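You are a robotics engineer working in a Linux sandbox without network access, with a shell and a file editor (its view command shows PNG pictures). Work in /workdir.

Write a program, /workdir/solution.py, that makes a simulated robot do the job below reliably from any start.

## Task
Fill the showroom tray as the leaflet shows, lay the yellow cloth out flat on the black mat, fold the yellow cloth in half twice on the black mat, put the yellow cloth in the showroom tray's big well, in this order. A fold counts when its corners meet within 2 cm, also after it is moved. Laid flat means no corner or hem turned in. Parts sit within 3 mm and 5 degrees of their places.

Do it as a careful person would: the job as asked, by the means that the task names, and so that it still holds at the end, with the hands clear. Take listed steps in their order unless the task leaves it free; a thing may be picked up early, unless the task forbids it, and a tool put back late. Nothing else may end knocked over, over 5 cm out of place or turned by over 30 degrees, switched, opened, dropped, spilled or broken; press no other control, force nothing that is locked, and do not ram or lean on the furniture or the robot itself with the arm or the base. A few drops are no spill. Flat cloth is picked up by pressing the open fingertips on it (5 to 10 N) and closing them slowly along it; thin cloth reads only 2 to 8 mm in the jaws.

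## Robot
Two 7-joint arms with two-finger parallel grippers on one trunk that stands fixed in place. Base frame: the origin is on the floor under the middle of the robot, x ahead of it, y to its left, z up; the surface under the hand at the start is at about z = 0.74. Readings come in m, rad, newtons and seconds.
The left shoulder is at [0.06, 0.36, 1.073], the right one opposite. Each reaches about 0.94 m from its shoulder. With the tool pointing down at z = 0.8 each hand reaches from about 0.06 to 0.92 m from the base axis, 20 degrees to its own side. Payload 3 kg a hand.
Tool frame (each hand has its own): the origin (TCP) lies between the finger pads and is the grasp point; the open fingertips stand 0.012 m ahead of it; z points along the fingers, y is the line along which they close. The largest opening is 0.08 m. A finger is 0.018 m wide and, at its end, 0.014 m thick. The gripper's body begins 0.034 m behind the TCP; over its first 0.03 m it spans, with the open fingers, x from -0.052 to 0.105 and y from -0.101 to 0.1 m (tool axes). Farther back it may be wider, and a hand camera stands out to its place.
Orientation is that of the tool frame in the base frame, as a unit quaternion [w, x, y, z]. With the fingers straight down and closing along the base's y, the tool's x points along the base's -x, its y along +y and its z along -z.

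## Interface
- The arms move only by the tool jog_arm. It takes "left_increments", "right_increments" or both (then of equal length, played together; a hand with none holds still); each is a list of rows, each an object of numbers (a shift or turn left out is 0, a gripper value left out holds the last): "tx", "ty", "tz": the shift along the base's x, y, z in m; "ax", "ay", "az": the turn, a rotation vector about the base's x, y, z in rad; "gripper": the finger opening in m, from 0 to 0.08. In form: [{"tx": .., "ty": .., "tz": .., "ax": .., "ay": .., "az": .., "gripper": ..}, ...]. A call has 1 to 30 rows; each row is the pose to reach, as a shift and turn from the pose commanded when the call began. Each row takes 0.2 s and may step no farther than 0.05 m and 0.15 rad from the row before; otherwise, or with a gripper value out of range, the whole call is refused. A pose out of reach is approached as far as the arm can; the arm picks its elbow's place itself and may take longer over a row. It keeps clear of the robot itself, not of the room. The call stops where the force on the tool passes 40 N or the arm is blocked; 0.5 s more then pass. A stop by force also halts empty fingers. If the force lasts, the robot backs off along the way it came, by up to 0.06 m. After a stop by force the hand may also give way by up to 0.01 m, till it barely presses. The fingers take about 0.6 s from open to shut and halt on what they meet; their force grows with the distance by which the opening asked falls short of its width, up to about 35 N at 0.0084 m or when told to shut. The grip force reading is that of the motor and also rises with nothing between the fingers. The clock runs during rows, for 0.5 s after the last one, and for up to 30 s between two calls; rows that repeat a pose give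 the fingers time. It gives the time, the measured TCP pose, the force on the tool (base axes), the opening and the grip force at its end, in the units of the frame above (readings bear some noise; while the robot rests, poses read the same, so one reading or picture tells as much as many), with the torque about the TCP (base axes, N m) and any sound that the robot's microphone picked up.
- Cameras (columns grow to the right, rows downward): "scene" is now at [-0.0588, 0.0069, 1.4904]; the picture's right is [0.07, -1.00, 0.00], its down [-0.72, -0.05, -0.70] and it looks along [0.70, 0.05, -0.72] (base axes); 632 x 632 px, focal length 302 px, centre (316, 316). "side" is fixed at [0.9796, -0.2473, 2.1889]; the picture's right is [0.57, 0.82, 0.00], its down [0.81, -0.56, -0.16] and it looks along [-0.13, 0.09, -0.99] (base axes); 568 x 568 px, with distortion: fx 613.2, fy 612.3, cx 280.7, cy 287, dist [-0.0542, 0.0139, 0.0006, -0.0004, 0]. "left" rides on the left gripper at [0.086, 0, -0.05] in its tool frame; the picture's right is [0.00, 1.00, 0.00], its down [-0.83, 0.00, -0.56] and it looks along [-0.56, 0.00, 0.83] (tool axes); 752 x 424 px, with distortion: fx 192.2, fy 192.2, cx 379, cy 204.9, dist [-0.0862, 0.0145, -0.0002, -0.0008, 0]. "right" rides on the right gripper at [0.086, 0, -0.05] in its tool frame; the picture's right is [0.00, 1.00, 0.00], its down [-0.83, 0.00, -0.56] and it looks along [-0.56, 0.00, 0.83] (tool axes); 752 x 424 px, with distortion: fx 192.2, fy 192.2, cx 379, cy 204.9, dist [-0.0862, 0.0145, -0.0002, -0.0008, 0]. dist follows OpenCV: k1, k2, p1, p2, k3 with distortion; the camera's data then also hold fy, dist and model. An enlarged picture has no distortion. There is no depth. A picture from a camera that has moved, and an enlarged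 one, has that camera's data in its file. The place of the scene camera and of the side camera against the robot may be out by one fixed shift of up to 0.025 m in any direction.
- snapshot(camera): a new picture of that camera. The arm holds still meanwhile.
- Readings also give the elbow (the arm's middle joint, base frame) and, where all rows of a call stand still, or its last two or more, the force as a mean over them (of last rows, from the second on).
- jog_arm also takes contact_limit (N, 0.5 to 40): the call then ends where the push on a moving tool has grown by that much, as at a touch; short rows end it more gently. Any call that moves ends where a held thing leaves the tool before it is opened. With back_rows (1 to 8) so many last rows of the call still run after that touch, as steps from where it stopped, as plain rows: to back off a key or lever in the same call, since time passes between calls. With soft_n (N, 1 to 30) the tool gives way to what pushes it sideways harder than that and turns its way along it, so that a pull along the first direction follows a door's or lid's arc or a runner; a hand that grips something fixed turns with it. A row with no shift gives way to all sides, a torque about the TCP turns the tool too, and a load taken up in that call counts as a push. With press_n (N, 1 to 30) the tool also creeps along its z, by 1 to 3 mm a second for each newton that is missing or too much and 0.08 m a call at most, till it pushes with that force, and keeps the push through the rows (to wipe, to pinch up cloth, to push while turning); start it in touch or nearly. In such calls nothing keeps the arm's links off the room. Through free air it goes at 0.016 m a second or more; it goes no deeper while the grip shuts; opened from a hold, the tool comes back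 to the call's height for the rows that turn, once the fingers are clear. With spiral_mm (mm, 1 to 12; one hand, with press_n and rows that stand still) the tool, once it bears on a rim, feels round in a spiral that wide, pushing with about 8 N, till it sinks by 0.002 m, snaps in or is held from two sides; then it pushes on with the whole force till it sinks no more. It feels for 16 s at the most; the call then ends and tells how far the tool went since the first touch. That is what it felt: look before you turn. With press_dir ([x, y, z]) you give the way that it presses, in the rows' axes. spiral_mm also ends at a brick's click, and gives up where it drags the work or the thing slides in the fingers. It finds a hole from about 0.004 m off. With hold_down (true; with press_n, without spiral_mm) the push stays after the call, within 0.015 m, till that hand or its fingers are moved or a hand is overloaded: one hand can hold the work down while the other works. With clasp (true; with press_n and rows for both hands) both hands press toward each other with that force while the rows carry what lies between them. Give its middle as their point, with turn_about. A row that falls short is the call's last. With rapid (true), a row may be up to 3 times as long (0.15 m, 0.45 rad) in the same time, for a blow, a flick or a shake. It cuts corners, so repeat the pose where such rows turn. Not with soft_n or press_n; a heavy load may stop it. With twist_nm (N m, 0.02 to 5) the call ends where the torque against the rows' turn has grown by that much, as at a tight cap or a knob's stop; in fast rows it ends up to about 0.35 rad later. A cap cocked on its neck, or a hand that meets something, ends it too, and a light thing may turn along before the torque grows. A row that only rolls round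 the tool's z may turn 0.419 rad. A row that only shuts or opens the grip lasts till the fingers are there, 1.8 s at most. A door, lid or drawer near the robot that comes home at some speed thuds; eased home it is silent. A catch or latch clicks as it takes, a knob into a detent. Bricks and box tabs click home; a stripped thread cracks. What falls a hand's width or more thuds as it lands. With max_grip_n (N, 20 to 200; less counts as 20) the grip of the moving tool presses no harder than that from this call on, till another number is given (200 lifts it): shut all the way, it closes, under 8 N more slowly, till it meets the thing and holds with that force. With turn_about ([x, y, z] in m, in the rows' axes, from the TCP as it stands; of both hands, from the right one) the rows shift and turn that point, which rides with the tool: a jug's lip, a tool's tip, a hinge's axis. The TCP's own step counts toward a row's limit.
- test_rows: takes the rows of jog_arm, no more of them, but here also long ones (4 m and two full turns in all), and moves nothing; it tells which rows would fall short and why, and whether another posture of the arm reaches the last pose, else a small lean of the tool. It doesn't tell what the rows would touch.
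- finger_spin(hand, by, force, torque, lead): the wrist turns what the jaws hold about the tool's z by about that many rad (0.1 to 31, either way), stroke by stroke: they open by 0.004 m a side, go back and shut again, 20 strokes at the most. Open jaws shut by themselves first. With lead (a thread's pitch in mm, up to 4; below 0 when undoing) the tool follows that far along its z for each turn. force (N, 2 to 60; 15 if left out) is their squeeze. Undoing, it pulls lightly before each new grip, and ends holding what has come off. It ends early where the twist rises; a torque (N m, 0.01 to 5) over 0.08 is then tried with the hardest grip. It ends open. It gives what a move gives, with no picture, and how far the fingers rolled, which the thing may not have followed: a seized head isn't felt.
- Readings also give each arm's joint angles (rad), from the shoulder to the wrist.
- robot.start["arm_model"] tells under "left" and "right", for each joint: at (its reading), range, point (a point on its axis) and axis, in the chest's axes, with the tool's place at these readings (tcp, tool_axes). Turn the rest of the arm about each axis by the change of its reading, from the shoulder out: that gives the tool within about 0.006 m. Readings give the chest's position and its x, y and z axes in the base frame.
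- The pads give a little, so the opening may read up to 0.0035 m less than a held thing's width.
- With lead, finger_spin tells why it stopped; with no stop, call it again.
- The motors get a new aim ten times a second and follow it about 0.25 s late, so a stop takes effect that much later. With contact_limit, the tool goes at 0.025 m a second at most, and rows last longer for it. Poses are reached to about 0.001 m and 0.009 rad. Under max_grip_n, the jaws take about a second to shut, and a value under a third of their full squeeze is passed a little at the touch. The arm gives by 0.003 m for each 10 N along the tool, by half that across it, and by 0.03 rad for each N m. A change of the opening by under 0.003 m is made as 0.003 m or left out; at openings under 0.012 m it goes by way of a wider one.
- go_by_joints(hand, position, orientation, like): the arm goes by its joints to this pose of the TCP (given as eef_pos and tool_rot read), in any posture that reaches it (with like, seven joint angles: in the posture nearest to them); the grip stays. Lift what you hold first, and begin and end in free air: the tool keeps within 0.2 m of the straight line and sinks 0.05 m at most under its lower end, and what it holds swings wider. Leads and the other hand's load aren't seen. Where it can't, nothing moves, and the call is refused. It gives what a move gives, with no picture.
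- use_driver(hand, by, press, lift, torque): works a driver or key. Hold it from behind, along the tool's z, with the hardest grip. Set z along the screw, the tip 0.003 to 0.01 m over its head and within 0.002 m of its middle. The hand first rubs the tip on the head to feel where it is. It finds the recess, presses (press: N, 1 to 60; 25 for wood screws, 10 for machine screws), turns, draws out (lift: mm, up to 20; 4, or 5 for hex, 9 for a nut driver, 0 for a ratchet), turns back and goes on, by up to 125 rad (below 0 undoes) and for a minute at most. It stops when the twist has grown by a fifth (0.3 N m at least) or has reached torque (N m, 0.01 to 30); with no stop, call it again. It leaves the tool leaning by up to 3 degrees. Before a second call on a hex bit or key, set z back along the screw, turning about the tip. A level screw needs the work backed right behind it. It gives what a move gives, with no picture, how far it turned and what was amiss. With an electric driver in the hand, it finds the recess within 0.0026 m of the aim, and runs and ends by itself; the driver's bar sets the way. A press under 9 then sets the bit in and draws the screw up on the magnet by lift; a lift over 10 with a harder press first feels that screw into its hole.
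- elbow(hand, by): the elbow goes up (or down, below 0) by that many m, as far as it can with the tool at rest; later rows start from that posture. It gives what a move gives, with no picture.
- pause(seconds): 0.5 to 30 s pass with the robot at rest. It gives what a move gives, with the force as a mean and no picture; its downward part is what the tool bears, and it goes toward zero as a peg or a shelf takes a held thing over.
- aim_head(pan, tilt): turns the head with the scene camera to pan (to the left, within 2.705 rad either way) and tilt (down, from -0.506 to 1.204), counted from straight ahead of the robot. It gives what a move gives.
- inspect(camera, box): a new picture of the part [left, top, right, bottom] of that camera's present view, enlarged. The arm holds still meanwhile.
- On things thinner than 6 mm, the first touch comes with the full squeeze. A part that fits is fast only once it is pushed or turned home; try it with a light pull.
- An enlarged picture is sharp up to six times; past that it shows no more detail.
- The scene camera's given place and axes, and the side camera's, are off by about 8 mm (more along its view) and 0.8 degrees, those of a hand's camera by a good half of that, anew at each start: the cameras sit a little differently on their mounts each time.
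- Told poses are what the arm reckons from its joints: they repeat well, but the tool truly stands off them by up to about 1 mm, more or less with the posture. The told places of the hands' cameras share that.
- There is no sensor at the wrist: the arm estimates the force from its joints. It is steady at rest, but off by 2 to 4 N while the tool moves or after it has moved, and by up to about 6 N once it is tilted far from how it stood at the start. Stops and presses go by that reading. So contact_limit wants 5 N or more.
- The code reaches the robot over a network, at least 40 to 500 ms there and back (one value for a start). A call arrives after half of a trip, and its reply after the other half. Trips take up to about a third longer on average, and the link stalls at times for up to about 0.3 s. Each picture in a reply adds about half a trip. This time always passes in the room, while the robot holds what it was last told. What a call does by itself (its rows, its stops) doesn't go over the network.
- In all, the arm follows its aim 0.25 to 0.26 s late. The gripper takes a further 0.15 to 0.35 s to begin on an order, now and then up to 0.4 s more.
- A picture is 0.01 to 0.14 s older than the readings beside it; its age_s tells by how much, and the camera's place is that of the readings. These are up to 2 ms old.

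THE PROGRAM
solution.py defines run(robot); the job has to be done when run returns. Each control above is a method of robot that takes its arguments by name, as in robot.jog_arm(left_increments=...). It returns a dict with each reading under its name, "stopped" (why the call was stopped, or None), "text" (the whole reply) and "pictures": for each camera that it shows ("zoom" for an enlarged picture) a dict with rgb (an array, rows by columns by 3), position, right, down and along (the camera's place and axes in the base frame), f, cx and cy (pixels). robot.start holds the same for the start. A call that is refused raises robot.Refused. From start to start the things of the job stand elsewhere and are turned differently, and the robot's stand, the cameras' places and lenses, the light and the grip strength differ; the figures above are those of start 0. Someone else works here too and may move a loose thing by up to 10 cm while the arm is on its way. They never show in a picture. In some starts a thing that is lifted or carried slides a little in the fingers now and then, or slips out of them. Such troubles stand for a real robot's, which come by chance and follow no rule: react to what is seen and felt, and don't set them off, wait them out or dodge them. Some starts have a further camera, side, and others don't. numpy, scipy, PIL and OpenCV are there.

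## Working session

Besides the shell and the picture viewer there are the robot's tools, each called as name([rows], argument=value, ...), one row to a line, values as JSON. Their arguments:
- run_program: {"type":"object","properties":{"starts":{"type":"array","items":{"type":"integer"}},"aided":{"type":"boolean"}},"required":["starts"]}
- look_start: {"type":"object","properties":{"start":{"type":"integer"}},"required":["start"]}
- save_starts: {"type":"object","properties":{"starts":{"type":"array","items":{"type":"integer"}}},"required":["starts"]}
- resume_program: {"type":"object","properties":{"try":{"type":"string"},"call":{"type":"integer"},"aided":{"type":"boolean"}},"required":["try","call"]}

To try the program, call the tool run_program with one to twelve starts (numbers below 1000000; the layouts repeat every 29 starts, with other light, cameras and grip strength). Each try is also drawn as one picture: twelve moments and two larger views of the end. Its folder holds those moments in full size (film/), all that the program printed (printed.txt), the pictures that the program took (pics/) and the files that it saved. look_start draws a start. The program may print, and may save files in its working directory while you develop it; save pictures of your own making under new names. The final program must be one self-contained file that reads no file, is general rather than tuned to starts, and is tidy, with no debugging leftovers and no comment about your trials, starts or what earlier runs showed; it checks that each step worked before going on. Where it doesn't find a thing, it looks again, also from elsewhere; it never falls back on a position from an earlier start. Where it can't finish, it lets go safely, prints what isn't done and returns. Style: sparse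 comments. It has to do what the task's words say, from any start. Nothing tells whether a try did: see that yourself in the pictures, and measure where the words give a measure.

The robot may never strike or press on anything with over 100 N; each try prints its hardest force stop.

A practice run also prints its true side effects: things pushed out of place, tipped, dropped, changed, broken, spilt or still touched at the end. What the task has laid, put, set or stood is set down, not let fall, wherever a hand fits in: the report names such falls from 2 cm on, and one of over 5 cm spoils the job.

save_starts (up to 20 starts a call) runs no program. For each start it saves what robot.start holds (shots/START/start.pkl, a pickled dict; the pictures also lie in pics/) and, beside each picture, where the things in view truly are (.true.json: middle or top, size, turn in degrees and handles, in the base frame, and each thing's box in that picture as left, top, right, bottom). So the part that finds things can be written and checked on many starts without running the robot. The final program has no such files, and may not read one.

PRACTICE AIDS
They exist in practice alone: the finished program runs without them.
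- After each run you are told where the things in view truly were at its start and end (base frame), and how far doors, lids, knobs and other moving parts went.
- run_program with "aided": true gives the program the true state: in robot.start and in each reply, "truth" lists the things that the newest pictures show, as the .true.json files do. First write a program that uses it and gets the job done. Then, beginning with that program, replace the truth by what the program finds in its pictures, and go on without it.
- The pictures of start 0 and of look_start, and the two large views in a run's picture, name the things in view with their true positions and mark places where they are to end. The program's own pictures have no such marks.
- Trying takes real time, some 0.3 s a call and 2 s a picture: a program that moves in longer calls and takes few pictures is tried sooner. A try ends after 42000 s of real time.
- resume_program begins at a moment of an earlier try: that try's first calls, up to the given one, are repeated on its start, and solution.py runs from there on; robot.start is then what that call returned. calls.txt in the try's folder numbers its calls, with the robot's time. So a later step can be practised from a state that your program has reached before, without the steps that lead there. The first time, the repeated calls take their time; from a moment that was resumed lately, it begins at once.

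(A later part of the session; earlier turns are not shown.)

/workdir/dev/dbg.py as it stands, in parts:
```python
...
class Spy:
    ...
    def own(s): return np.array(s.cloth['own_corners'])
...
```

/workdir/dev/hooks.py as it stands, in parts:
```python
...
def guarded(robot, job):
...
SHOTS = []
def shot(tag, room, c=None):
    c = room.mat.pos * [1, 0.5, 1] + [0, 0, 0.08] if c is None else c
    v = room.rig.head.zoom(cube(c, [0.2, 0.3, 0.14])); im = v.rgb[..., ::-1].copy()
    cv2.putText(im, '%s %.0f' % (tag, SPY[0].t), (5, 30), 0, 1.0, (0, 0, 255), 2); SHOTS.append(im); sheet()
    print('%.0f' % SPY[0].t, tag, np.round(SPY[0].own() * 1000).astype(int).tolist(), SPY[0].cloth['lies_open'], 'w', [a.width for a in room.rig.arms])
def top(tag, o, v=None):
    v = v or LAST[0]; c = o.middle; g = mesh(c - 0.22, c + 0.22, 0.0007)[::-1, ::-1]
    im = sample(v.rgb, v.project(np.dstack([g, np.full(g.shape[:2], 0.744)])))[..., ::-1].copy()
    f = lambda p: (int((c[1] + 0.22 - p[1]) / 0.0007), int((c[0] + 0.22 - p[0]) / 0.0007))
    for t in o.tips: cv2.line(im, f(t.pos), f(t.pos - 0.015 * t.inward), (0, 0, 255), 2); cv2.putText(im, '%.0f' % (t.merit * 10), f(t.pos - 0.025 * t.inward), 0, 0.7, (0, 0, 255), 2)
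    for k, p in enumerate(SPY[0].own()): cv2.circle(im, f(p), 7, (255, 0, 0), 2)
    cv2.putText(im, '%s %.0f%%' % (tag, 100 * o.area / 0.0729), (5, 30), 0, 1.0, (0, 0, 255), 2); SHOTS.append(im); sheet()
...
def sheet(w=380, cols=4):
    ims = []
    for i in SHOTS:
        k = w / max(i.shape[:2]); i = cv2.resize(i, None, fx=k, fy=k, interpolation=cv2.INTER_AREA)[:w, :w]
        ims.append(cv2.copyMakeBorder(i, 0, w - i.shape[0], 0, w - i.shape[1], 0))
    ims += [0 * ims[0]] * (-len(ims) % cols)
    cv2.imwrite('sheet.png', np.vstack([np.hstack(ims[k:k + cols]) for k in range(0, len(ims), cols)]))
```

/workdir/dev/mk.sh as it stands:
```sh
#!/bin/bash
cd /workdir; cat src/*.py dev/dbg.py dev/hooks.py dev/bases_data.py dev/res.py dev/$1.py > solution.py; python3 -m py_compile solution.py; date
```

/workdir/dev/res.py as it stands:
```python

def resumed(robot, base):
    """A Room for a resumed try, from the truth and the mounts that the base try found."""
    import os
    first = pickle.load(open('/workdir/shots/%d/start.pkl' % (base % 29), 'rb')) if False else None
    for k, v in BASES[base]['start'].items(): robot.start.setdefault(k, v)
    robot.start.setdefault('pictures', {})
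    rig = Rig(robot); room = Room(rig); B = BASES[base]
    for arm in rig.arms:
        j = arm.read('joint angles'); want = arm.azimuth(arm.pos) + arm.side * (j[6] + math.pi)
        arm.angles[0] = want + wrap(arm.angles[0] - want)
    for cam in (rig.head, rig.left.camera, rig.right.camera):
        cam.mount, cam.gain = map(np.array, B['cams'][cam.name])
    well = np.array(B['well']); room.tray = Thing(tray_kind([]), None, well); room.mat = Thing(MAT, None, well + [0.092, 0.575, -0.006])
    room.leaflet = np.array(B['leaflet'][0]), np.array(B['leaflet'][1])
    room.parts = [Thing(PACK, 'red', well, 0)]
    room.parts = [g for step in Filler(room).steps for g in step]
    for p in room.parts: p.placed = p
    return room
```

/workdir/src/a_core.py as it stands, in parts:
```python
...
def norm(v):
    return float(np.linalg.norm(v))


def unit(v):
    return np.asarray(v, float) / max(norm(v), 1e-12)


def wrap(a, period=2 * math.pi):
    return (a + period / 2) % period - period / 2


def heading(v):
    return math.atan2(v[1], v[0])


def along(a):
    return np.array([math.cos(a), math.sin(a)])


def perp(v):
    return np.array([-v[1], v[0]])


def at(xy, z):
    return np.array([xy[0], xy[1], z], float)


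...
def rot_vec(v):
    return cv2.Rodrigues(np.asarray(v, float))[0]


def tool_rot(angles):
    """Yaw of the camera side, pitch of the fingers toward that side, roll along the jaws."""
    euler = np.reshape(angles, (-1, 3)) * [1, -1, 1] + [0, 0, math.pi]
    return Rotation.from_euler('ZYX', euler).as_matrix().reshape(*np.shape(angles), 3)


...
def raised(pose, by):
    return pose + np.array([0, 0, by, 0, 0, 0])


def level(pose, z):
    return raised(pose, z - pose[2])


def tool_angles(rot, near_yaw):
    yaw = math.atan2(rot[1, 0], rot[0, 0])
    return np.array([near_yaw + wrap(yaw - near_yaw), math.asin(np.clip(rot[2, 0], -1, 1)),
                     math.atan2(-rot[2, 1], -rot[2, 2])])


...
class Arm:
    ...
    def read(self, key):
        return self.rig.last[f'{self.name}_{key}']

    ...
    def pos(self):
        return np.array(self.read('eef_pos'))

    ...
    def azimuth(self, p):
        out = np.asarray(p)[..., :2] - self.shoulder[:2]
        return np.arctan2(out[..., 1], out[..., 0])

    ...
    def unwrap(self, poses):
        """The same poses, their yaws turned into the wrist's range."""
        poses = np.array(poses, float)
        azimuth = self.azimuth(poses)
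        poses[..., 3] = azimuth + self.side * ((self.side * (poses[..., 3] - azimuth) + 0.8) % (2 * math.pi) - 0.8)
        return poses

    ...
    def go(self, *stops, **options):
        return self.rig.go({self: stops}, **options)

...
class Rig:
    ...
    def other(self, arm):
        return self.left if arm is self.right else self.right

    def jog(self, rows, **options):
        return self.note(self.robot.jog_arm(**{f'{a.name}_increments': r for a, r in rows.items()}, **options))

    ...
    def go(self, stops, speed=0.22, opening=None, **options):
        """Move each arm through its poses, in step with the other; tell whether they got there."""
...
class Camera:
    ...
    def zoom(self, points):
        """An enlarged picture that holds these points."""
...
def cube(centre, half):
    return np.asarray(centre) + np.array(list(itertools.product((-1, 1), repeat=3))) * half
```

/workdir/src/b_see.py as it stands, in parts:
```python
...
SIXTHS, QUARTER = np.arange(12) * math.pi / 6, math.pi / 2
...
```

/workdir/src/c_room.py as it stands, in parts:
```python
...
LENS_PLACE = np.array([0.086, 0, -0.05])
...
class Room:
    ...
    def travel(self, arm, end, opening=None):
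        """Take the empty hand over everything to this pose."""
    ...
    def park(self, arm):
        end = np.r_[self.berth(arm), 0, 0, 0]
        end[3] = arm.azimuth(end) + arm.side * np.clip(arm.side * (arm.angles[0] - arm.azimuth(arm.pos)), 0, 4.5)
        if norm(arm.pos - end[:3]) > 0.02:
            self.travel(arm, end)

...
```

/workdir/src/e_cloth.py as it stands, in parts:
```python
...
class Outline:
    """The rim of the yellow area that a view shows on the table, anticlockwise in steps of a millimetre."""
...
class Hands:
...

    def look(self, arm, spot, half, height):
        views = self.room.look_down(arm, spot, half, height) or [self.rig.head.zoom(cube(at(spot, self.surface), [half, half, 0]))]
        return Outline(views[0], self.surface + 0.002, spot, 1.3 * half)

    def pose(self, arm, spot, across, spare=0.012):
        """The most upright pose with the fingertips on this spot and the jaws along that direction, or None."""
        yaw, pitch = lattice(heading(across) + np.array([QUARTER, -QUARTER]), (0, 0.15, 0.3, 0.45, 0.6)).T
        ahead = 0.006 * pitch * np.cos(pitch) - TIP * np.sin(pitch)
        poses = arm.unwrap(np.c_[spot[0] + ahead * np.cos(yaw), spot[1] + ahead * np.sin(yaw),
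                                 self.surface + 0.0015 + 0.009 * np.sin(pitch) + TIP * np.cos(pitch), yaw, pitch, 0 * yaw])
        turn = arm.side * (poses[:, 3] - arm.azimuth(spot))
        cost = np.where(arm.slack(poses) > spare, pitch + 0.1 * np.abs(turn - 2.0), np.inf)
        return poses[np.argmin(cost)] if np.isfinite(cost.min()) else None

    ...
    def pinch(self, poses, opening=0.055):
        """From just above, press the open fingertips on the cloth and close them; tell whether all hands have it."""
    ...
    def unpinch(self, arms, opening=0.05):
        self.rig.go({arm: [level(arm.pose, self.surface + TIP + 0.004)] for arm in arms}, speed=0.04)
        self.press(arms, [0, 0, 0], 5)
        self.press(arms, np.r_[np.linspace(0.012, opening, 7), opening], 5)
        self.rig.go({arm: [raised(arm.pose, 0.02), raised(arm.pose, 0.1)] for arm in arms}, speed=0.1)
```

View /workdir/tmp/m1.png

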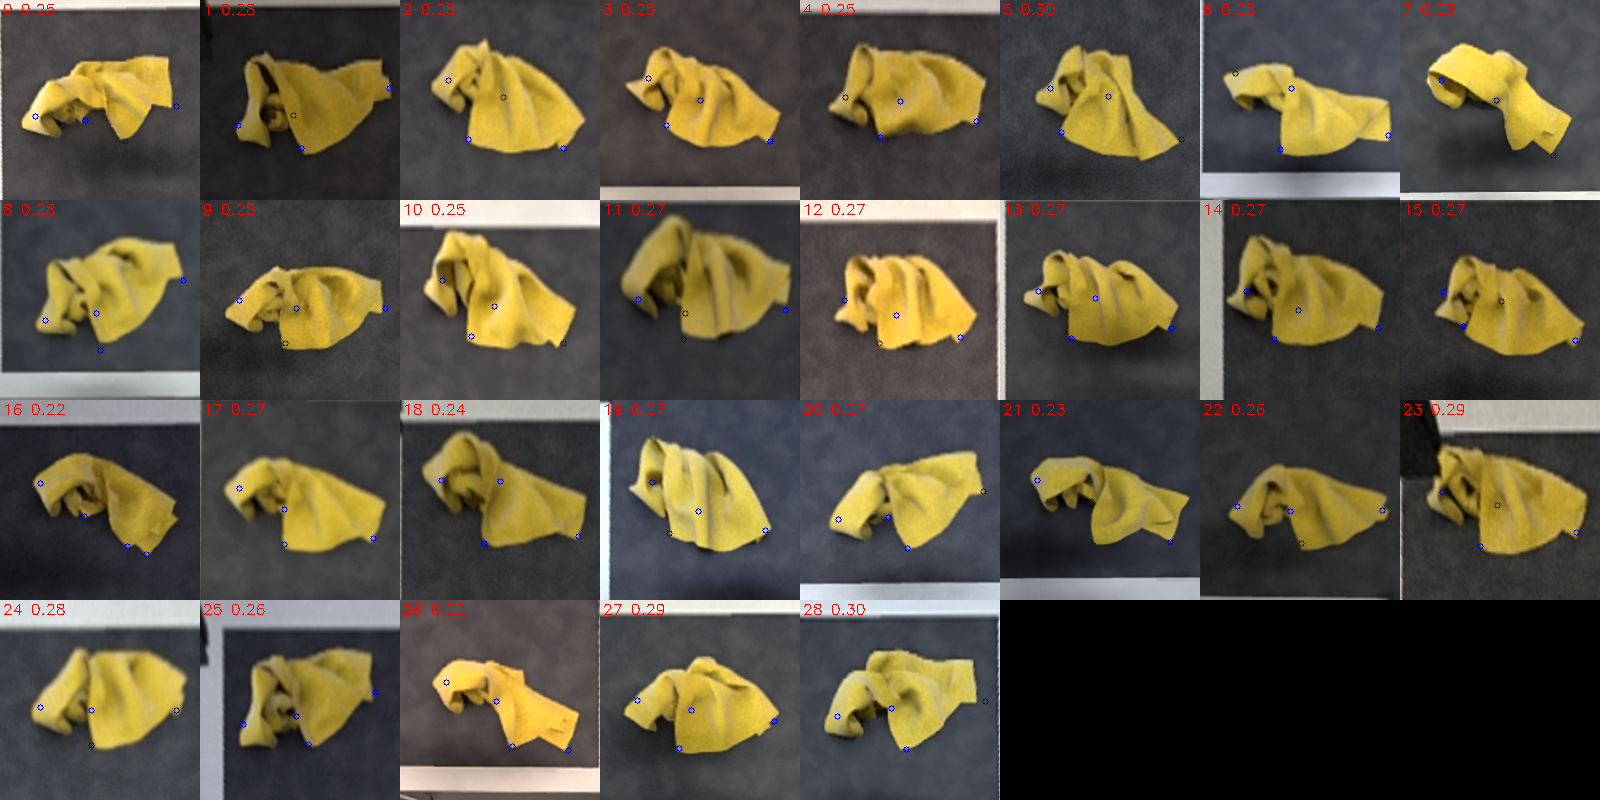

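```bash
cd /workdir && sed -n 1,75p src/b_see.py && grep -n "def hand_mask" -A22 src/b_see.py
```

```text
# ---------------------------------------------------------------- colours

# hue, hue tolerance, and the saturations over which a pixel comes to count
COLOURS = {'red': (0, 11, 0.2, 0.5), 'orange': (25, 12, 0.2, 0.55), 'yellow': (50, 13, 0.2, 0.5),
           'green': (130, 35, 0.14, 0.42), 'purple': (272, 24, 0.18, 0.45),
           'blue': (216, 33, 0.03, 0.14), 'sky': (203, 33, 0.03, 0.14)}


def ramp(v, low, high):
    return np.clip((v - low) / (high - low), 0, 1)


def balance(view):
    """Take the camera's colour cast from the bright, nearly grey parts of a wide picture."""
    rgb = cv2.blur(view.rgb, (5, 5))[::3, ::3].reshape(-1, 3).astype(float)
    top = rgb.max(1)
    grey = rgb[(np.ptp(rgb, axis=1) < 0.22 * top) & (top < 250)]
    grey = grey[grey.sum(1) >= np.percentile(grey.sum(1), 60)]
    view.camera.gain = 1 / np.median(grey / grey.mean(1, keepdims=True), axis=0)


def tint(view, colour):
    """How plainly each pixel shows that colour, from 0 to 1."""
    if 'hsv' not in view.tints:
        rgb = cv2.GaussianBlur(view.rgb.astype(np.float32), (0, 0), 0.6) * (view.camera.gain / 255)
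        view.tints['hsv'] = cv2.split(cv2.cvtColor(rgb.astype(np.float32), cv2.COLOR_RGB2HSV))
    if colour not in view.tints:
        h, s, v = view.tints['hsv']
        if colour == 'dark':
            plain = -0.6 * np.log(v + 0.03)
        else:
            hue, spread, low, high = COLOURS[colour]
            near = ramp(np.abs(wrap(h - hue, 360)), 1.3 * spread, 0.7 * spread)
            pale = colour in ('blue', 'sky')
            plain = ramp(near * s * v, low, high) if pale else near * ramp(s, low, high) * ramp(v, 0.07, 0.16)
        view.tints[colour] = plain.astype(np.float32)
    return view.tints[colour]


def sample(image, pixels):
    pixels = np.asarray(pixels, np.float32)
    flat = pixels.reshape(-1, pixels.shape[-2], 2)
    values = cv2.remap(image, flat[..., 0], flat[..., 1], cv2.INTER_LINEAR, borderMode=cv2.BORDER_REPLICATE)
    return values.reshape(pixels.shape[:-1] + image.shape[2:])


# ---------------------------------------------------------------- shapes

def outline(hx, hy, radius):
    turns = np.linspace(0, math.pi / 2, 9 if radius else 1)
    return np.array([np.array([hx - radius, hy - radius]) * sign + radius * along(t + k * math.pi / 2)
                     for k, sign in enumerate(((1, 1), (-1, 1), (-1, -1), (1, -1))) for t in turns])


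def solid(hx, hy, radius, levels, centre=(0, 0)):
    """Corner points of a convex solid, from its outline and (height, inset) pairs."""
    return np.array([at(p + centre, z) for z, inset in levels
                     for p in outline(hx - inset, hy - inset, max(radius - inset, 0))])


def rim_distance(xy, half, radius):
    """Signed distance from a rounded rectangle about the origin."""
    q = np.abs(xy) - (np.asarray(half)[:2] - radius)
    return np.linalg.norm(np.maximum(q, 0), axis=-1) + np.minimum(q.max(-1), 0) - radius


def skin(half, radius):
    """Points over the surface of an upright prism."""
    loop = outline(half[0], half[1], radius)
    loop = np.r_[loop, loop[:1]]
    run = np.r_[0, np.cumsum(np.linalg.norm(np.diff(loop, axis=0), axis=1))]
    steps = np.r_[np.arange(0, run[-1], 0.005), run[:-1] if not radius else []]
    rim = np.stack([np.interp(steps, run, loop[:, k]) for k in range(2)], -1)
180:def hand_mask(view):
181-    """The pixels that the grippers hide."""
182-    if 'hands' not in view.tints:
183-        mask = np.zeros(view.rgb.shape[:2], np.uint8)
184-        for name, (pos, rot, width) in view.hands.items():
185-            if name == view.camera.name:
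186-                pieces = [cube([-0.012, 0, -0.058], [0.04, 0.101, 0.026])]
187-            else:
188-                pieces = [PALM, LENS, cube([0, 0, -0.22], [0.07, 0.07, 0.12])]
189-            for piece in pieces + [finger(width, 1), finger(width, -1)]:
190-                points = pos + piece @ rot.T
191-                depth = (points - view.eye) @ view.pose()[1][:, 2]
192-                if depth.min() > 0:
193-                    paint(mask, view, points, math.ceil(0.0008 * view.focal[0] / max(depth.mean(), 0.06)))
194-        view.tints['hands'] = mask
195-    return view.tints['hands']
196-
197-
198-def hidden_mask(view, thing, others):
199-    mask = hand_mask(view).copy()
200-    far = norm((thing.pos - view.eye)[:2])
201-    for other in others:
202-        if other is not thing and (norm((other.pos - view.eye)[:2]) < far or other.pos[2] > thing.pos[2] + 0.015):
```

```bash
cd /workdir && python3 - <<'E'
s=open('src/e_cloth.py').read()
i=s.index('    def look(self, arm, spot, half, height):'); j=s.index('    def pose(self')
s=s[:i]+'''    def look(self, arm=None):
        """The cloth's outline from straight above, clear of the fingers."""
        room, arm = self.room, arm or self.rig.left
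        room.park(self.rig.other(arm))
        for _ in range(3):
            yaw = arm.azimuth(self.where)
            eye = at(self.where - 0.1 * along(yaw), self.surface + 0.35)
            room.travel(arm, np.r_[eye - tool_rot([yaw, 0.6, 0]) @ LENS_PLACE, yaw, 0.6, 0], 0.08)
            view = arm.camera.zoom(cube(at(self.where, self.surface), [0.22, 0.24, 0]))
            cloth = Outline(view, self.surface + 0.002, self.where, 0.33)
            self.where = cloth.middle
            if cloth.whole:
                return cloth
        return cloth

'''+s[j:]
open('src/e_cloth.py','w').write(s)
E
cat > dev/c2.py <<'E'

def shake(rig, arms, axis='tz', amp=0.12, n=3):
    t = SPY[0].t
    rig.jog({a: [{axis: v * amp} for v in (-1, 0) * n] + [{axis: 0.0}] for a in arms}, rapid=True); print('shake', SPY[0].t - t)
def is_true(t): return np.linalg.norm(SPY[0].own()[:, :2] - t.pos, axis=1).min() < 0.012
def two(H, P, Q, across=None):
    rig, room = H.rig, H.room; L, R = rig.arms
    poses = {a: H.pose(a, t.pos + 0.02 * t.inward, perp(t.inward)) for a, t in ((L, P), (R, Q))}
    print(poses.values())
    rig.go({a: [level(p, 0.88)] for a, p in poses.items()}, opening=0.055)
    print('pinch', H.pinch(poses), L.width, R.width)
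    d = norm(L.pos - R.pos); turn = wrap(QUARTER - heading(L.pos - R.pos)); yaws = {a: a.angles[0] + turn for a in rig.arms}
    ends = lambda x, d, z: {a: [np.r_[x, 0.07 + a.side * d / 2, z, yaws[a], 0, 0]] for a in rig.arms}
    rig.go({a: [level(a.pose, 0.9)] for a in rig.arms})
    rig.go(ends(0.6, d - 0.02, 1.06)); shot('both', room)
    base = None
    for k in range(14):
        dd = d - 0.02 + 0.008 * k
        rig.go(ends(0.6, dd, 1.06), speed=0.04); rig.jog({a: [{}] * 2 for a in rig.arms})
        f = np.array([L.read('ft_force')[1], R.read('ft_force')[1]]); base = f if base is None else base
        print('  d %.3f' % norm(L.pos - R.pos), np.round(f, 1), L.width, R.width)
        if np.abs(f - base).mean() > 5: break
    shot('taut', room); dd -= 0.008
    rig.go(ends(0.6, dd, 1.06))
    shake(rig, rig.arms, 'tx', 0.1, 2); shot('shaken', room)
    rig.go(ends(0.52, dd, 1.05)); rig.go(ends(0.78, dd, 0.79), speed=0.15); rig.go(ends(0.82, dd, 0.775), speed=0.1); shot('laid', room)
    H.unpinch(rig.arms); H.where = np.array([0.7, 0.07])
def job(robot):
    room = resumed(robot, 70); rig = room.rig; L, R = rig.arms; H = Hands(room)
    o = H.look(); top('heap', o)
    t = max(o.tips, key=lambda t: t.merit + is_true(t))
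    p = H.pose(L, t.pos + 0.02 * t.inward, perp(t.inward)); room.travel(L, raised(p, 0.06), 0.055)
    print(H.pinch({L: p}), L.width)
    a = np.r_[0.62, 0.36, 1.15, L.angles[0], 0, 0]
    L.go(level(L.pose, 1.0), a); shot('hang', room, np.array([0.62, 0.3, 0.95]))
    shake(rig, [L]); shot('shaken', room, np.array([0.62, 0.3, 0.95]))
    a[3] = L.unwrap(np.r_[a[:3], -QUARTER + math.pi * (math.cos(p[3] - heading(t.inward)) > 0), 0, 0])[3]
    L.go(a, np.r_[0.67, 0.0, 0.8, a[3:]], np.r_[0.68, -0.05, 0.775, a[3:]], speed=0.15)
    H.unpinch([L]); H.where = np.array([0.68, 0.12])
    o = H.look(); top('kite', o)
    Q = min(o.tips, key=lambda t: t.pos[1])
    P = max(o.tips, key=lambda t: -abs(norm(t.pos - Q.pos) - 0.26) + 0.05 * is_true(t))
    two(H, P, Q)
    o = H.look(); top('after', o)
def run(robot): guarded(robot, job)
E
dev/mk.sh c2
```

```text
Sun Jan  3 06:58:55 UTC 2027
```

resume_program(try="019_start70", call=384, aided=true)

```text
start 70: the program ran to its end; ended at 657 s after 70 calls; force stops 0; side effects: none; picture: runs/023_start70/film.png
truly, at the start (base frame, m): small cleaner bottle middle [0.675, -0.047, 0.78], turned -23.0 degrees; round watch charger middle [0.564, -0.108, 0.746], turned 147.0 degrees; green watch head middle [0.689, -0.187, 0.745], turned -74.0 degrees; green strap pack middle [0.779, 0.038, 0.772], turned 165.0 degrees; round watch charger middle [0.561, -0.201, 0.746], turned -45.0 degrees; purple watch head middle [0.692, -0.124, 0.745], turned -135.0 degrees; purple strap pack middle [0.887, -0.051, 0.772], turned 115.0 degrees; round watch charger middle [0.859, -0.161, 0.746], turned -10.0 degrees; orange watch head middle [0.598, -0.045, 0.745], turned -88.0 degrees; orange strap pack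 middle [0.768, -0.112, 0.772], turned -32.0 degrees; round watch charger middle [0.786, -0.031, 0.746], turned 142.0 degrees; red watch head middle [0.617, -0.193, 0.745], turned -6.0 degrees; red strap pack middle [0.694, 0.007, 0.772], turned 11.0 degrees; yellow cloth middle [0.765, 0.223, 0.76], its own corners [[0.764, 0.312, 0.743], [0.74, 0.228, 0.745], [0.705, 0.127, 0.743], [0.696, 0.256, 0.745]], 27% lying open; black mat top [0.73, 0.24, 0.742], turned -90.0 degrees; showroom tray's big well top [0.638, -0.335, 0.748], turned -90.0 degrees
truly, at the end (base frame, m): small cleaner bottle middle [0.848, -0.475, 0.788], turned -22.0 degrees; round watch charger middle [0.847, -0.275, 0.754], turned 149.0 degrees; green watch head middle [0.77, -0.282, 0.753], turned -89.0 degrees; green strap pack middle [0.574, -0.471, 0.78], turned 91.0 degrees; round watch charger middle [0.848, -0.324, 0.754], turned -47.0 degrees; purple watch head middle [0.77, -0.344, 0.753], turned -91.0 degrees; purple strap pack middle [0.618, -0.471, 0.78], turned -90.0 degrees; round watch charger middle [0.847, -0.375, 0.754], turned -69.0 degrees; orange watch head middle [0.77, -0.405, 0.753], turned -90.0 degrees; orange strap pack middle [0.661, -0.47, 0.78], turned -90.0 degrees; round watch charger middle [0.848, -0.425, 0.754], turned 113.0 degrees; red watch head middle [0.771, -0.468, 0.753], turned -89.0 degrees; red strap pack middle [0.707, -0.47, 0.78], turned 90.0 degrees; yellow cloth middle [0.736, 0.073, 0.749], its own corners [[0.595, -0.049, 0.745], [0.685, 0.16, 0.743], [0.814, 0.206, 0.743], [0.793, -0.059, 0.741]], 64% lying open; black mat top [0.73, 0.24, 0.742], turned -90.0 degrees; showroom tray's big well top [0.638, -0.335, 0.748], turned -90.0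 degrees
None
```

```bash
cd /workdir; cut -c1-230 runs/023_start70/log.txt
```

```text
True 0.0022
560 hang [[653, 357, 998], [631, 320, 1131], [607, 316, 947], [605, 375, 1143]] 0.11 w [0.0022, 0.08]
shake 2.199999999999932
562 shaken [[659, 334, 997], [624, 323, 1132], [634, 327, 935], [606, 375, 1145]] 0.1 w [0.0022, 0.08]
dict_values([array([0.6731, 0.1544, 0.7555, 1.7734, 0.    , 0.    ]), array([ 0.6921, -0.0472,  0.7555, -1.4329,  0.    , -0.    ])])
pinch True 0.0025 0.0018
615 both [[543, -35, 853], [638, 132, 887], [599, 164, 1048], [595, -40, 1038]] 0.18 w [0.0025, 0.0018]
  d 0.183 [-1.  -1.1] 0.0025 0.0018
  d 0.190 [-1.3 -0.7] 0.0025 0.0018
  d 0.199 [ 0.  -2.7] 0.0025 0.0018
  d 0.208 [-0.2 -0.7] 0.0025 0.0018
  d 0.214 [-0.2  0.7] 0.0025 0.0018
  d 0.223 [-0.7 -1. ] 0.0025 0.0018
  d 0.230 [-1.1 -2. ] 0.0025 0.0018
  d 0.239 [-2.7 -0.5] 0.0025 0.0018
  d 0.246 [-2.   0.5] 0.0025 0.0018
  d 0.253 [-4.8  1.8] 0.0025 0.0018
  d 0.259 [-7.9  7. ] 0.0025 0.0018
634 taut [[564, -39, 848], [641, 152, 887], [599, 210, 1041], [587, -66, 1047]] 0.13 w [0.0025, 0.0018]
shake 1.6000000000000227
636 shaken [[591, -39, 841], [657, 200, 889], [599, 210, 1041], [591, -64, 1030]] 0.11 w [0.0025, 0.0018]
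   [642.1] right hand out of reach, approached as far as the arm can: row 2 (row 2: the arm is stretched; short by 0.004 m and 0.0 rad)
642 laid [[595, -49, 745], [685, 160, 743], [806, 208, 761], [799, -62, 749]] 0.6 w [0.0025, 0.0018]
   [644.4] right hand out of reach, approached as far as the arm can: row 1 (row 1: the arm is stretched; short by 0.0 m and 0.0 rad)
   [646.2] right hand out of reach, approached as far as the arm can: row 1 (row 1: the arm is stretched; short by 0.0 m and 0.0 rad)
```

View /workdir/runs/023_start70/sheet.png

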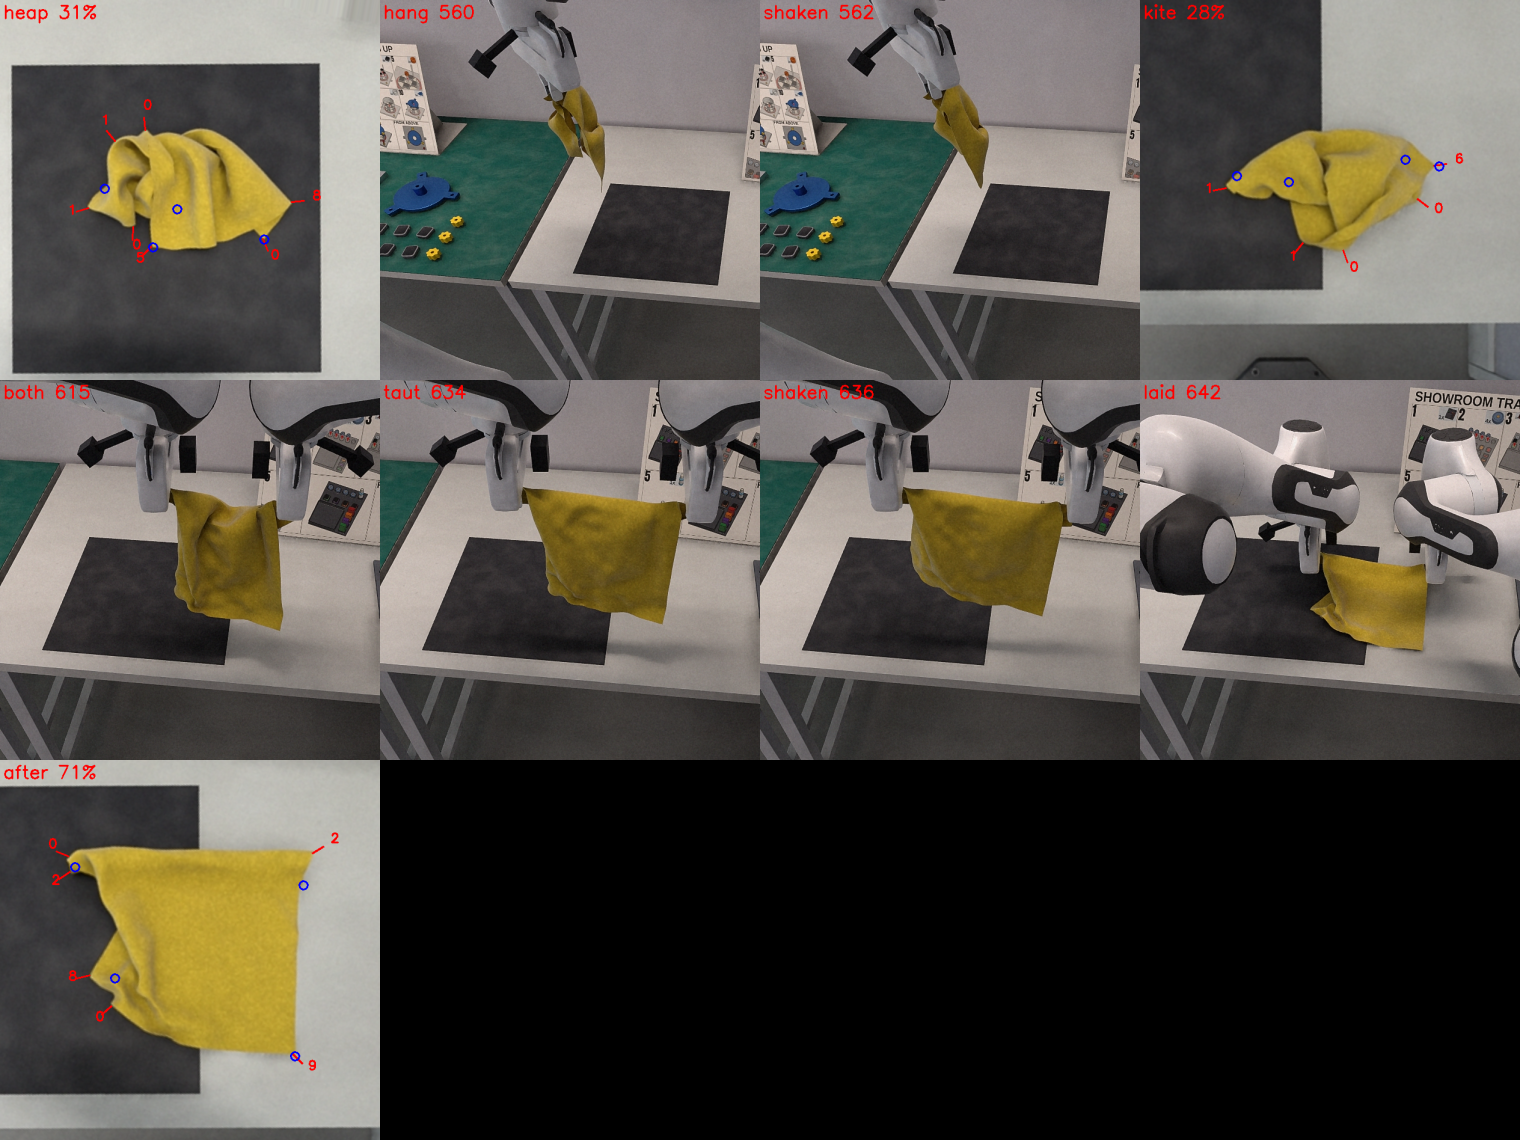

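```bash
cd /workdir && ls runs/023_start70/pics | grep png | tail -12; python3 - <<'E'
import cv2,glob,numpy as np
f=sorted(glob.glob('/workdir/runs/023_start70/pics/*zoom*.png')); print([ (x[-14:],cv2.imread(x).shape) for x in f])
def crop(x,w=500):
    im=cv2.imread(x); h=cv2.cvtColor(im,cv2.COLOR_BGR2HSV); m=((h[...,0]>18)&(h[...,0]<33)&(h[...,1]>150)).astype(np.uint8)
    n,l,s,_=cv2.connectedComponentsWithStats(m); k=1+np.argmax(s[1:,4]); x0,y0,a,b=s[k,:4]; r=max(a,b)//2+15; c=(x0+a//2,y0+b//2)
    im=cv2.getRectSubPix(im,(2*int(r),2*int(r)),(float(c[0]),float(c[1]))); return cv2.resize(im,(w,w),interpolation=cv2.INTER_CUBIC)
cv2.imwrite('/workdir/tmp/m1.png',np.hstack([crop(f[-7]),crop(f[-4]),crop(f[-1])]))
E
```

```text
430_zoom.png
433_left.png
434_zoom.png
442_scene.png
443_zoom.png
445_zoom.png
455_zoom.png
464_zoom.png
488_zoom.png
491_zoom.png
495_zoom.png
503_zoom.png
[('s/430_zoom.png', (421, 752, 3)), ('s/434_zoom.png', (421, 752, 3)), ('s/443_zoom.png', (632, 632, 3)), ('s/445_zoom.png', (632, 632, 3)), ('s/455_zoom.png', (421, 752, 3)), ('s/464_zoom.png', (632, 632, 3)), ('s/488_zoom.png', (632, 632, 3)), ('s/491_zoom.png', (632, 632, 3)), ('s/495_zoom.png', (632, 632, 3)), ('s/503_zoom.png', (421, 752, 3))]
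```

View /workdir/tmp/m1.png

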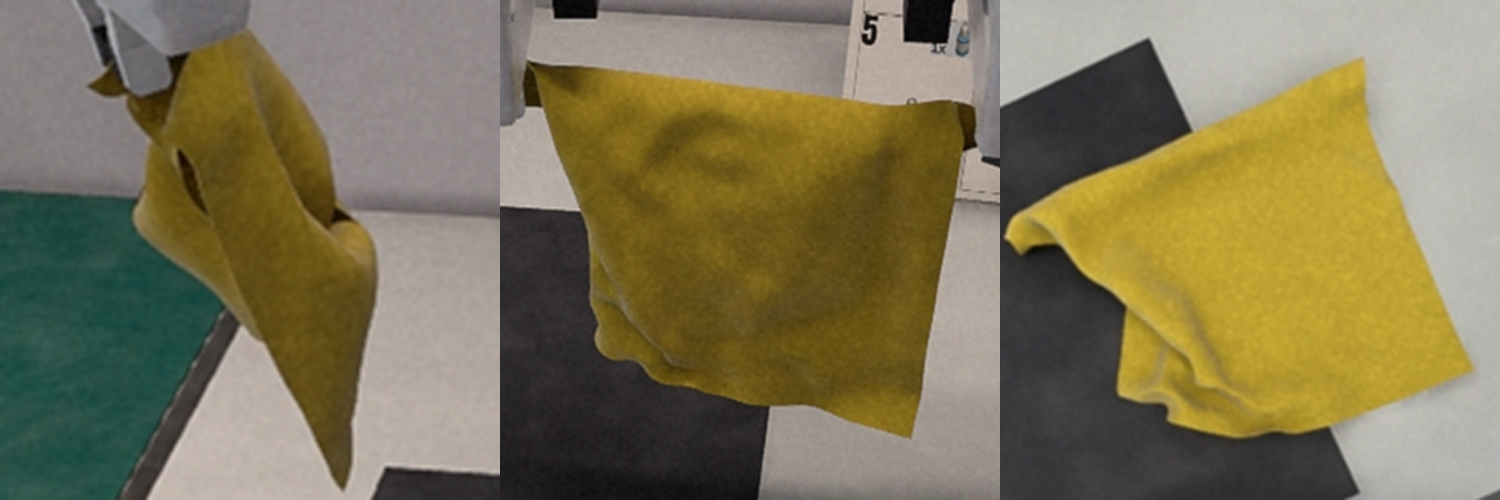

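```bash
cd /workdir && tail -n 3 runs/023_start70/calls.txt; cat > dev/c3.py <<'E'

def tilted(pose, by):
    return np.r_[pose[:3], tool_angles(rot_vec([0, -by, 0]) @ tool_rot(pose[3:]), pose[3])]
def near_tip(o, xy): return min(o.tips, key=lambda t: norm(t.pos - xy))
def close(tag, H, c):
    v = H.rig.head.zoom(cube(at(c, 0.76), [0.05, 0.16, 0.02])); im = v.rgb[..., ::-1].copy()
    cv2.putText(im, tag, (5, 30), 0, 1.0, (0, 0, 255), 2); SHOTS.append(im); sheet()
def two(H, P, Q, kind, way, yc=0.03, release='press'):
    rig, room = H.rig, H.room; L, R = rig.arms; line = unit(P.pos - Q.pos); body = perp(line) * np.sign(perp(line) @ (P.inward + Q.inward))
    if kind == 'bis': w = 0.055; poses = {a: H.pose(a, t.pos + 0.02 * t.inward, perp(t.inward)) for a, t in ((L, P), (R, Q))}
    if kind == 'edge': w = 0.04; poses = {a: H.pose(a, t.pos - 0.012 * a.side * line + 0.012 * body, body) for a, t in ((L, P), (R, Q))}
    print(kind, *poses.values())
    rig.go({a: [level(p, 0.88)] for a, p in poses.items()}, opening=w)
    print('pinch', H.pinch(poses, w), L.width, R.width)
    d = norm(L.pos - R.pos); turn = wrap(QUARTER - heading(L.pos - R.pos)); yaws = {a: a.angles[0] + turn for a in rig.arms}
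    ends = lambda x, d, z, t=0: {a: [tilted(np.r_[x, yc + a.side * d / 2, z, yaws[a], 0, 0], t)] for a in rig.arms}
    rig.go({a: [level(a.pose, 0.88)] for a in rig.arms})
    rig.go(ends(0.68, d - 0.01, 1.05))
    rig.go(ends(0.68, 0.37, 1.05), speed=0.025, contact_limit=5); d = norm(L.pos - R.pos); print('taut', d, L.read('ft_force'), R.read('ft_force'))
    shot('taut', room); d -= 0.012
    if way < 0:
        rig.go(ends(0.87, d, 1.04, 0.55)); rig.go(ends(0.61, d, 0.80), speed=0.15); rig.go(ends(0.56, d, 0.785), speed=0.1); rig.go(ends(0.57, d, 0.76), speed=0.06)
    else:
        rig.go(ends(0.51, d, 1.04)); rig.go(ends(0.76, d, 0.80), speed=0.15); rig.go(ends(0.805, d, 0.785), speed=0.1); rig.go(ends(0.795, d, 0.76), speed=0.06)
    if way < 0: close('down', H, L.pos[:2] / 2 + R.pos[:2] / 2)
    if release == 'press': H.unpinch(rig.arms, w)
    else:
        rig.jog({a: [{'gripper': g} for g in (0.012, 0.02, 0.03, 0.04, 0.04)] for a in rig.arms}); rig.go({a: [raised(a.pose, 0.02), raised(a.pose, 0.1)] for a in rig.arms}, speed=0.1)
    H.where = np.array([0.68, yc])
    o = H.look(); top('after ' + kind + ' ' + release, o); print(SPY[0].t, np.round(SPY[0].own() * 1000).astype(int).tolist(), SPY[0].cloth['lies_open']); return o
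def job(robot):
    room = resumed(robot, 70); rig = room.rig; L, R = rig.arms; H = Hands(room); H.where = np.array([0.7, 0.07])
    o = H.look()
    o = two(H, near_tip(o, [0.68, 0.19]), near_tip(o, [0.59, -0.05]), 'bis', -1)
    o = two(H, near_tip(o, [0.84, 0.18]), near_tip(o, [0.84, -0.12]), 'bis', 1, release='open')
    o = two(H, near_tip(o, [0.53, 0.18]), near_tip(o, [0.53, -0.12]), 'edge', -1)
def run(robot): guarded(robot, job)
E
dev/mk.sh c3
```

```text
452 651.5 s jog_arm
453 656.4 s jog_arm
454 656.5 s inspect
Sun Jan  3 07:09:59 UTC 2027
```

resume_program(try="023_start70", call=454, aided=true)

```text
start 70: the program ran to its end; ended at 780 s after 67 calls; force stops 0; side effects: none; picture: runs/024_start70/film.png
truly, at the start (base frame, m): small cleaner bottle middle [0.675, -0.047, 0.78], turned -23.0 degrees; round watch charger middle [0.564, -0.108, 0.746], turned 147.0 degrees; green watch head middle [0.689, -0.187, 0.745], turned -74.0 degrees; green strap pack middle [0.779, 0.038, 0.772], turned 165.0 degrees; round watch charger middle [0.561, -0.201, 0.746], turned -45.0 degrees; purple watch head middle [0.692, -0.124, 0.745], turned -135.0 degrees; purple strap pack middle [0.887, -0.051, 0.772], turned 115.0 degrees; round watch charger middle [0.859, -0.161, 0.746], turned -10.0 degrees; orange watch head middle [0.598, -0.045, 0.745], turned -88.0 degrees; orange strap pack middle [0.768, -0.112, 0.772], turned -32.0 degrees; round watch charger middle [0.786, -0.031, 0.746], turned 142.0 degrees; red watch head middle [0.617, -0.193, 0.745], turned -6.0 degrees; red strap pack middle [0.694, 0.007, 0.772], turned 11.0 degrees; yellow cloth middle [0.765, 0.223, 0.76], its own corners [[0.764, 0.312, 0.743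], [0.74, 0.228, 0.745], [0.705, 0.127, 0.743], [0.696, 0.256, 0.745]], 27% lying open; black mat top [0.73, 0.24, 0.742], turned -90.0 degrees; showroom tray's big well top [0.638, -0.335, 0.748], turned -90.0 degrees
truly, at the end (base frame, m): small cleaner bottle middle [0.848, -0.475, 0.788], turned -22.0 degrees; round watch charger middle [0.847, -0.275, 0.754], turned 149.0 degrees; green watch head middle [0.77, -0.282, 0.753], turned -89.0 degrees; green strap pack middle [0.574, -0.471, 0.78], turned 91.0 degrees; round watch charger middle [0.848, -0.324, 0.754], turned -47.0 degrees; purple watch head middle [0.77, -0.344, 0.753], turned -91.0 degrees; purple strap pack middle [0.618, -0.471, 0.78], turned -90.0 degrees; round watch charger middle [0.847, -0.375, 0.754], turned -69.0 degrees; orange watch head middle [0.77, -0.405, 0.753], turned -90.0 degrees; orange strap pack middle [0.661, -0.47, 0.78], turned -90.0 degrees; round watch charger middle [0.848, -0.425, 0.754], turned 113.0 degrees; red watch head middle [0.771, -0.468, 0.753], turned -89.0 degrees; red strap pack middle [0.707, -0.47, 0.78], turned 90.0 degrees; yellow cloth middle [0.66, 0.05, 0.744], its own corners [[0.555, -0.1, 0.741], [0.568, 0.155, 0.75], [0.766, 0.194, 0.761], [0.806, -0.07, 0.741]], 84% lying open; black mat top [0.73, 0.24, 0.742], turned -90.0 degrees; showroom tray's big well top [0.638, -0.335, 0.748], turned -90.0 degrees
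None
```

```bash
cd /workdir; cut -c1-230 runs/024_start70/log.txt
```

```text
bis [0.6904 0.1695 0.7555 1.7848 0.     0.    ] [ 0.6115 -0.0342  0.7555 -2.3833  0.      0.    ]
pinch True 0.002 0.0022
   [678.9] stopped in row 5 (right hand): the force on the tool changed by as much as was asked; the commanded pose now lies on the row's line, as far along as the tool got
taut 0.231301080844859 [-0.2, -3.4, -1.4] [-1.3, 2.1, -0.5]
679 taut [[675, -99, 1062], [677, 154, 1023], [678, 163, 822], [672, -94, 822]] 0.12 w [0.002, 0.0022]
692.6 [[555, -96, 746], [560, 133, 743], [769, 195, 751], [795, -77, 741]] 0.82
bis [0.7656 0.1826 0.7555 0.6195 0.     0.    ] [ 0.7726 -0.0598  0.7555 -1.0365  0.     -0.    ]
   [702.9] stopped in row 9 (left hand): the held thing left the tool; the commanded pose is now the measured one
pinch True 0.0055 0.0057
taut 0.3692015709609047 [-0.4, 0.5, 1.6] [-3.1, -0.8, -0.1]
712 taut [[553, -94, 749], [559, 138, 743], [768, 189, 762], [809, -63, 741]] 0.82 w [0.0055, 0.0057]
731.3 [[553, -94, 749], [559, 138, 743], [768, 189, 762], [809, -63, 741]] 0.82
edge [0.5645 0.1411 0.7555 1.5763 0.     0.    ] [ 0.5658 -0.0828  0.7555 -1.5653  0.     -0.    ]
pinch True 0.0025 0.0025
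   [753.5] stopped in row 7 (right hand): the force on the tool changed by as much as was asked; the commanded pose now lies on the row's line, as far along as the tool got
taut 0.25860172079860566 [-0.1, -0.1, 0.7] [-1.1, -1.9, -0.7]
754 taut [[680, -109, 1039], [680, 155, 1039], [704, 185, 822], [699, -75, 791]] 0.11 w [0.0025, 0.0025]
779.5 [[555, -100, 741], [568, 155, 750], [766, 194, 761], [806, -70, 741]] 0.84
```

View /workdir/runs/024_start70/sheet.png

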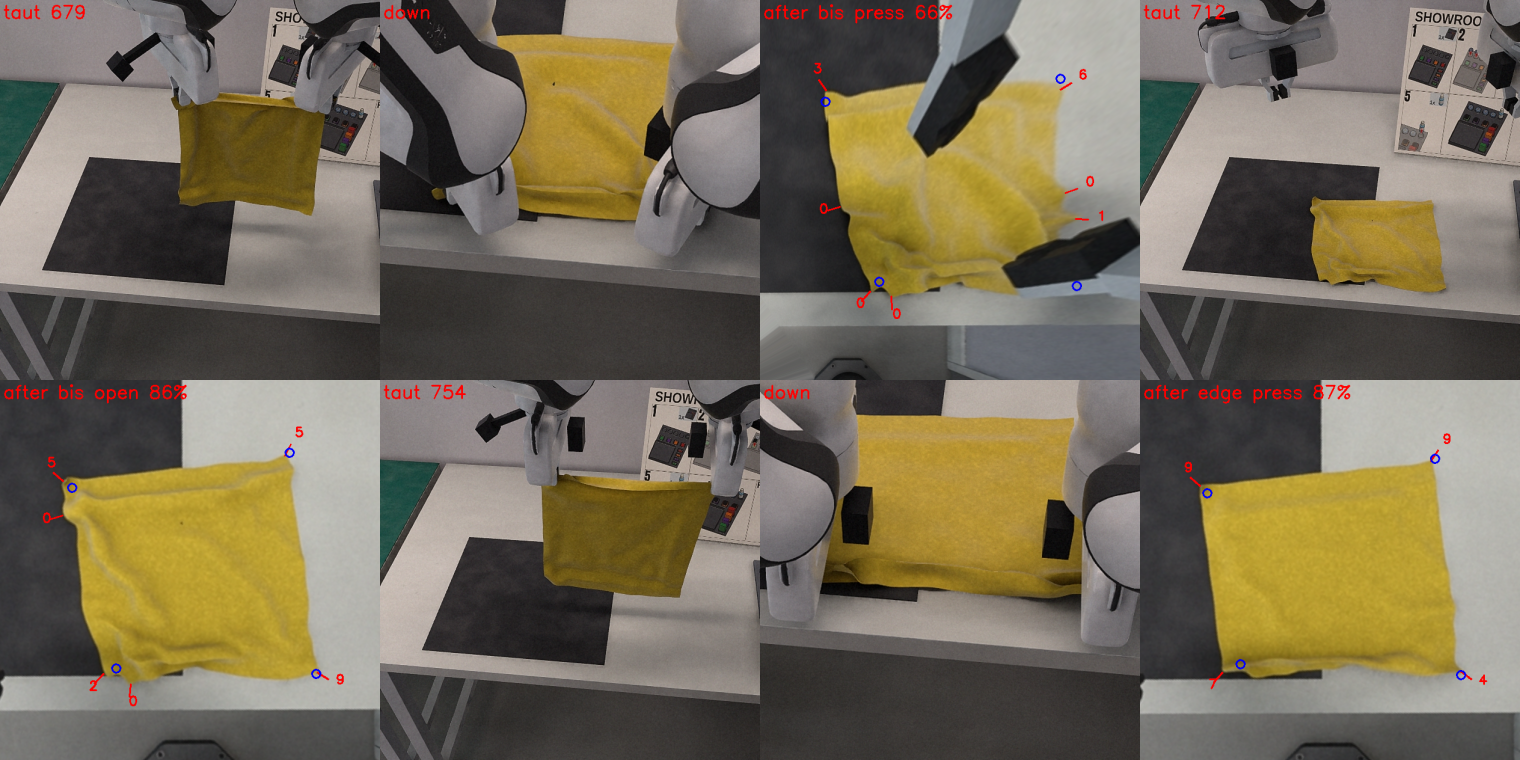

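```bash
cd /workdir && cat > dev/crop.py <<'E'
import cv2,glob,numpy as np,sys
run=sys.argv[1]; w=int(sys.argv[2]); f=sorted(glob.glob(f'/workdir/runs/{run}*/pics/*zoom*.png'))
def crop(x):
    im=cv2.imread(x); h=cv2.cvtColor(im,cv2.COLOR_BGR2HSV); m=((h[...,0]>18)&(h[...,0]<33)&(h[...,1]>150)).astype(np.uint8)
    n,l,s,_=cv2.connectedComponentsWithStats(m); k=1+np.argmax(s[1:,4]); x0,y0,a,b=s[k,:4]; r=max(a,b)//2+15; c=(x0+a//2,y0+b//2)
    im=cv2.getRectSubPix(im,(2*int(r),2*int(r)),(float(c[0]),float(c[1]))); return cv2.resize(im,(w,w),interpolation=cv2.INTER_CUBIC)
print(len(f)); cv2.imwrite('/workdir/tmp/m1.png',np.hstack([crop(f[int(k)]) for k in sys.argv[3:]]))
E
python3 dev/crop.py 024 500 -4 -3 -1; tail -n 2 runs/024_start70/calls.txt
```

```text
12
520 779.5 s jog_arm
521 779.6 s inspect
```

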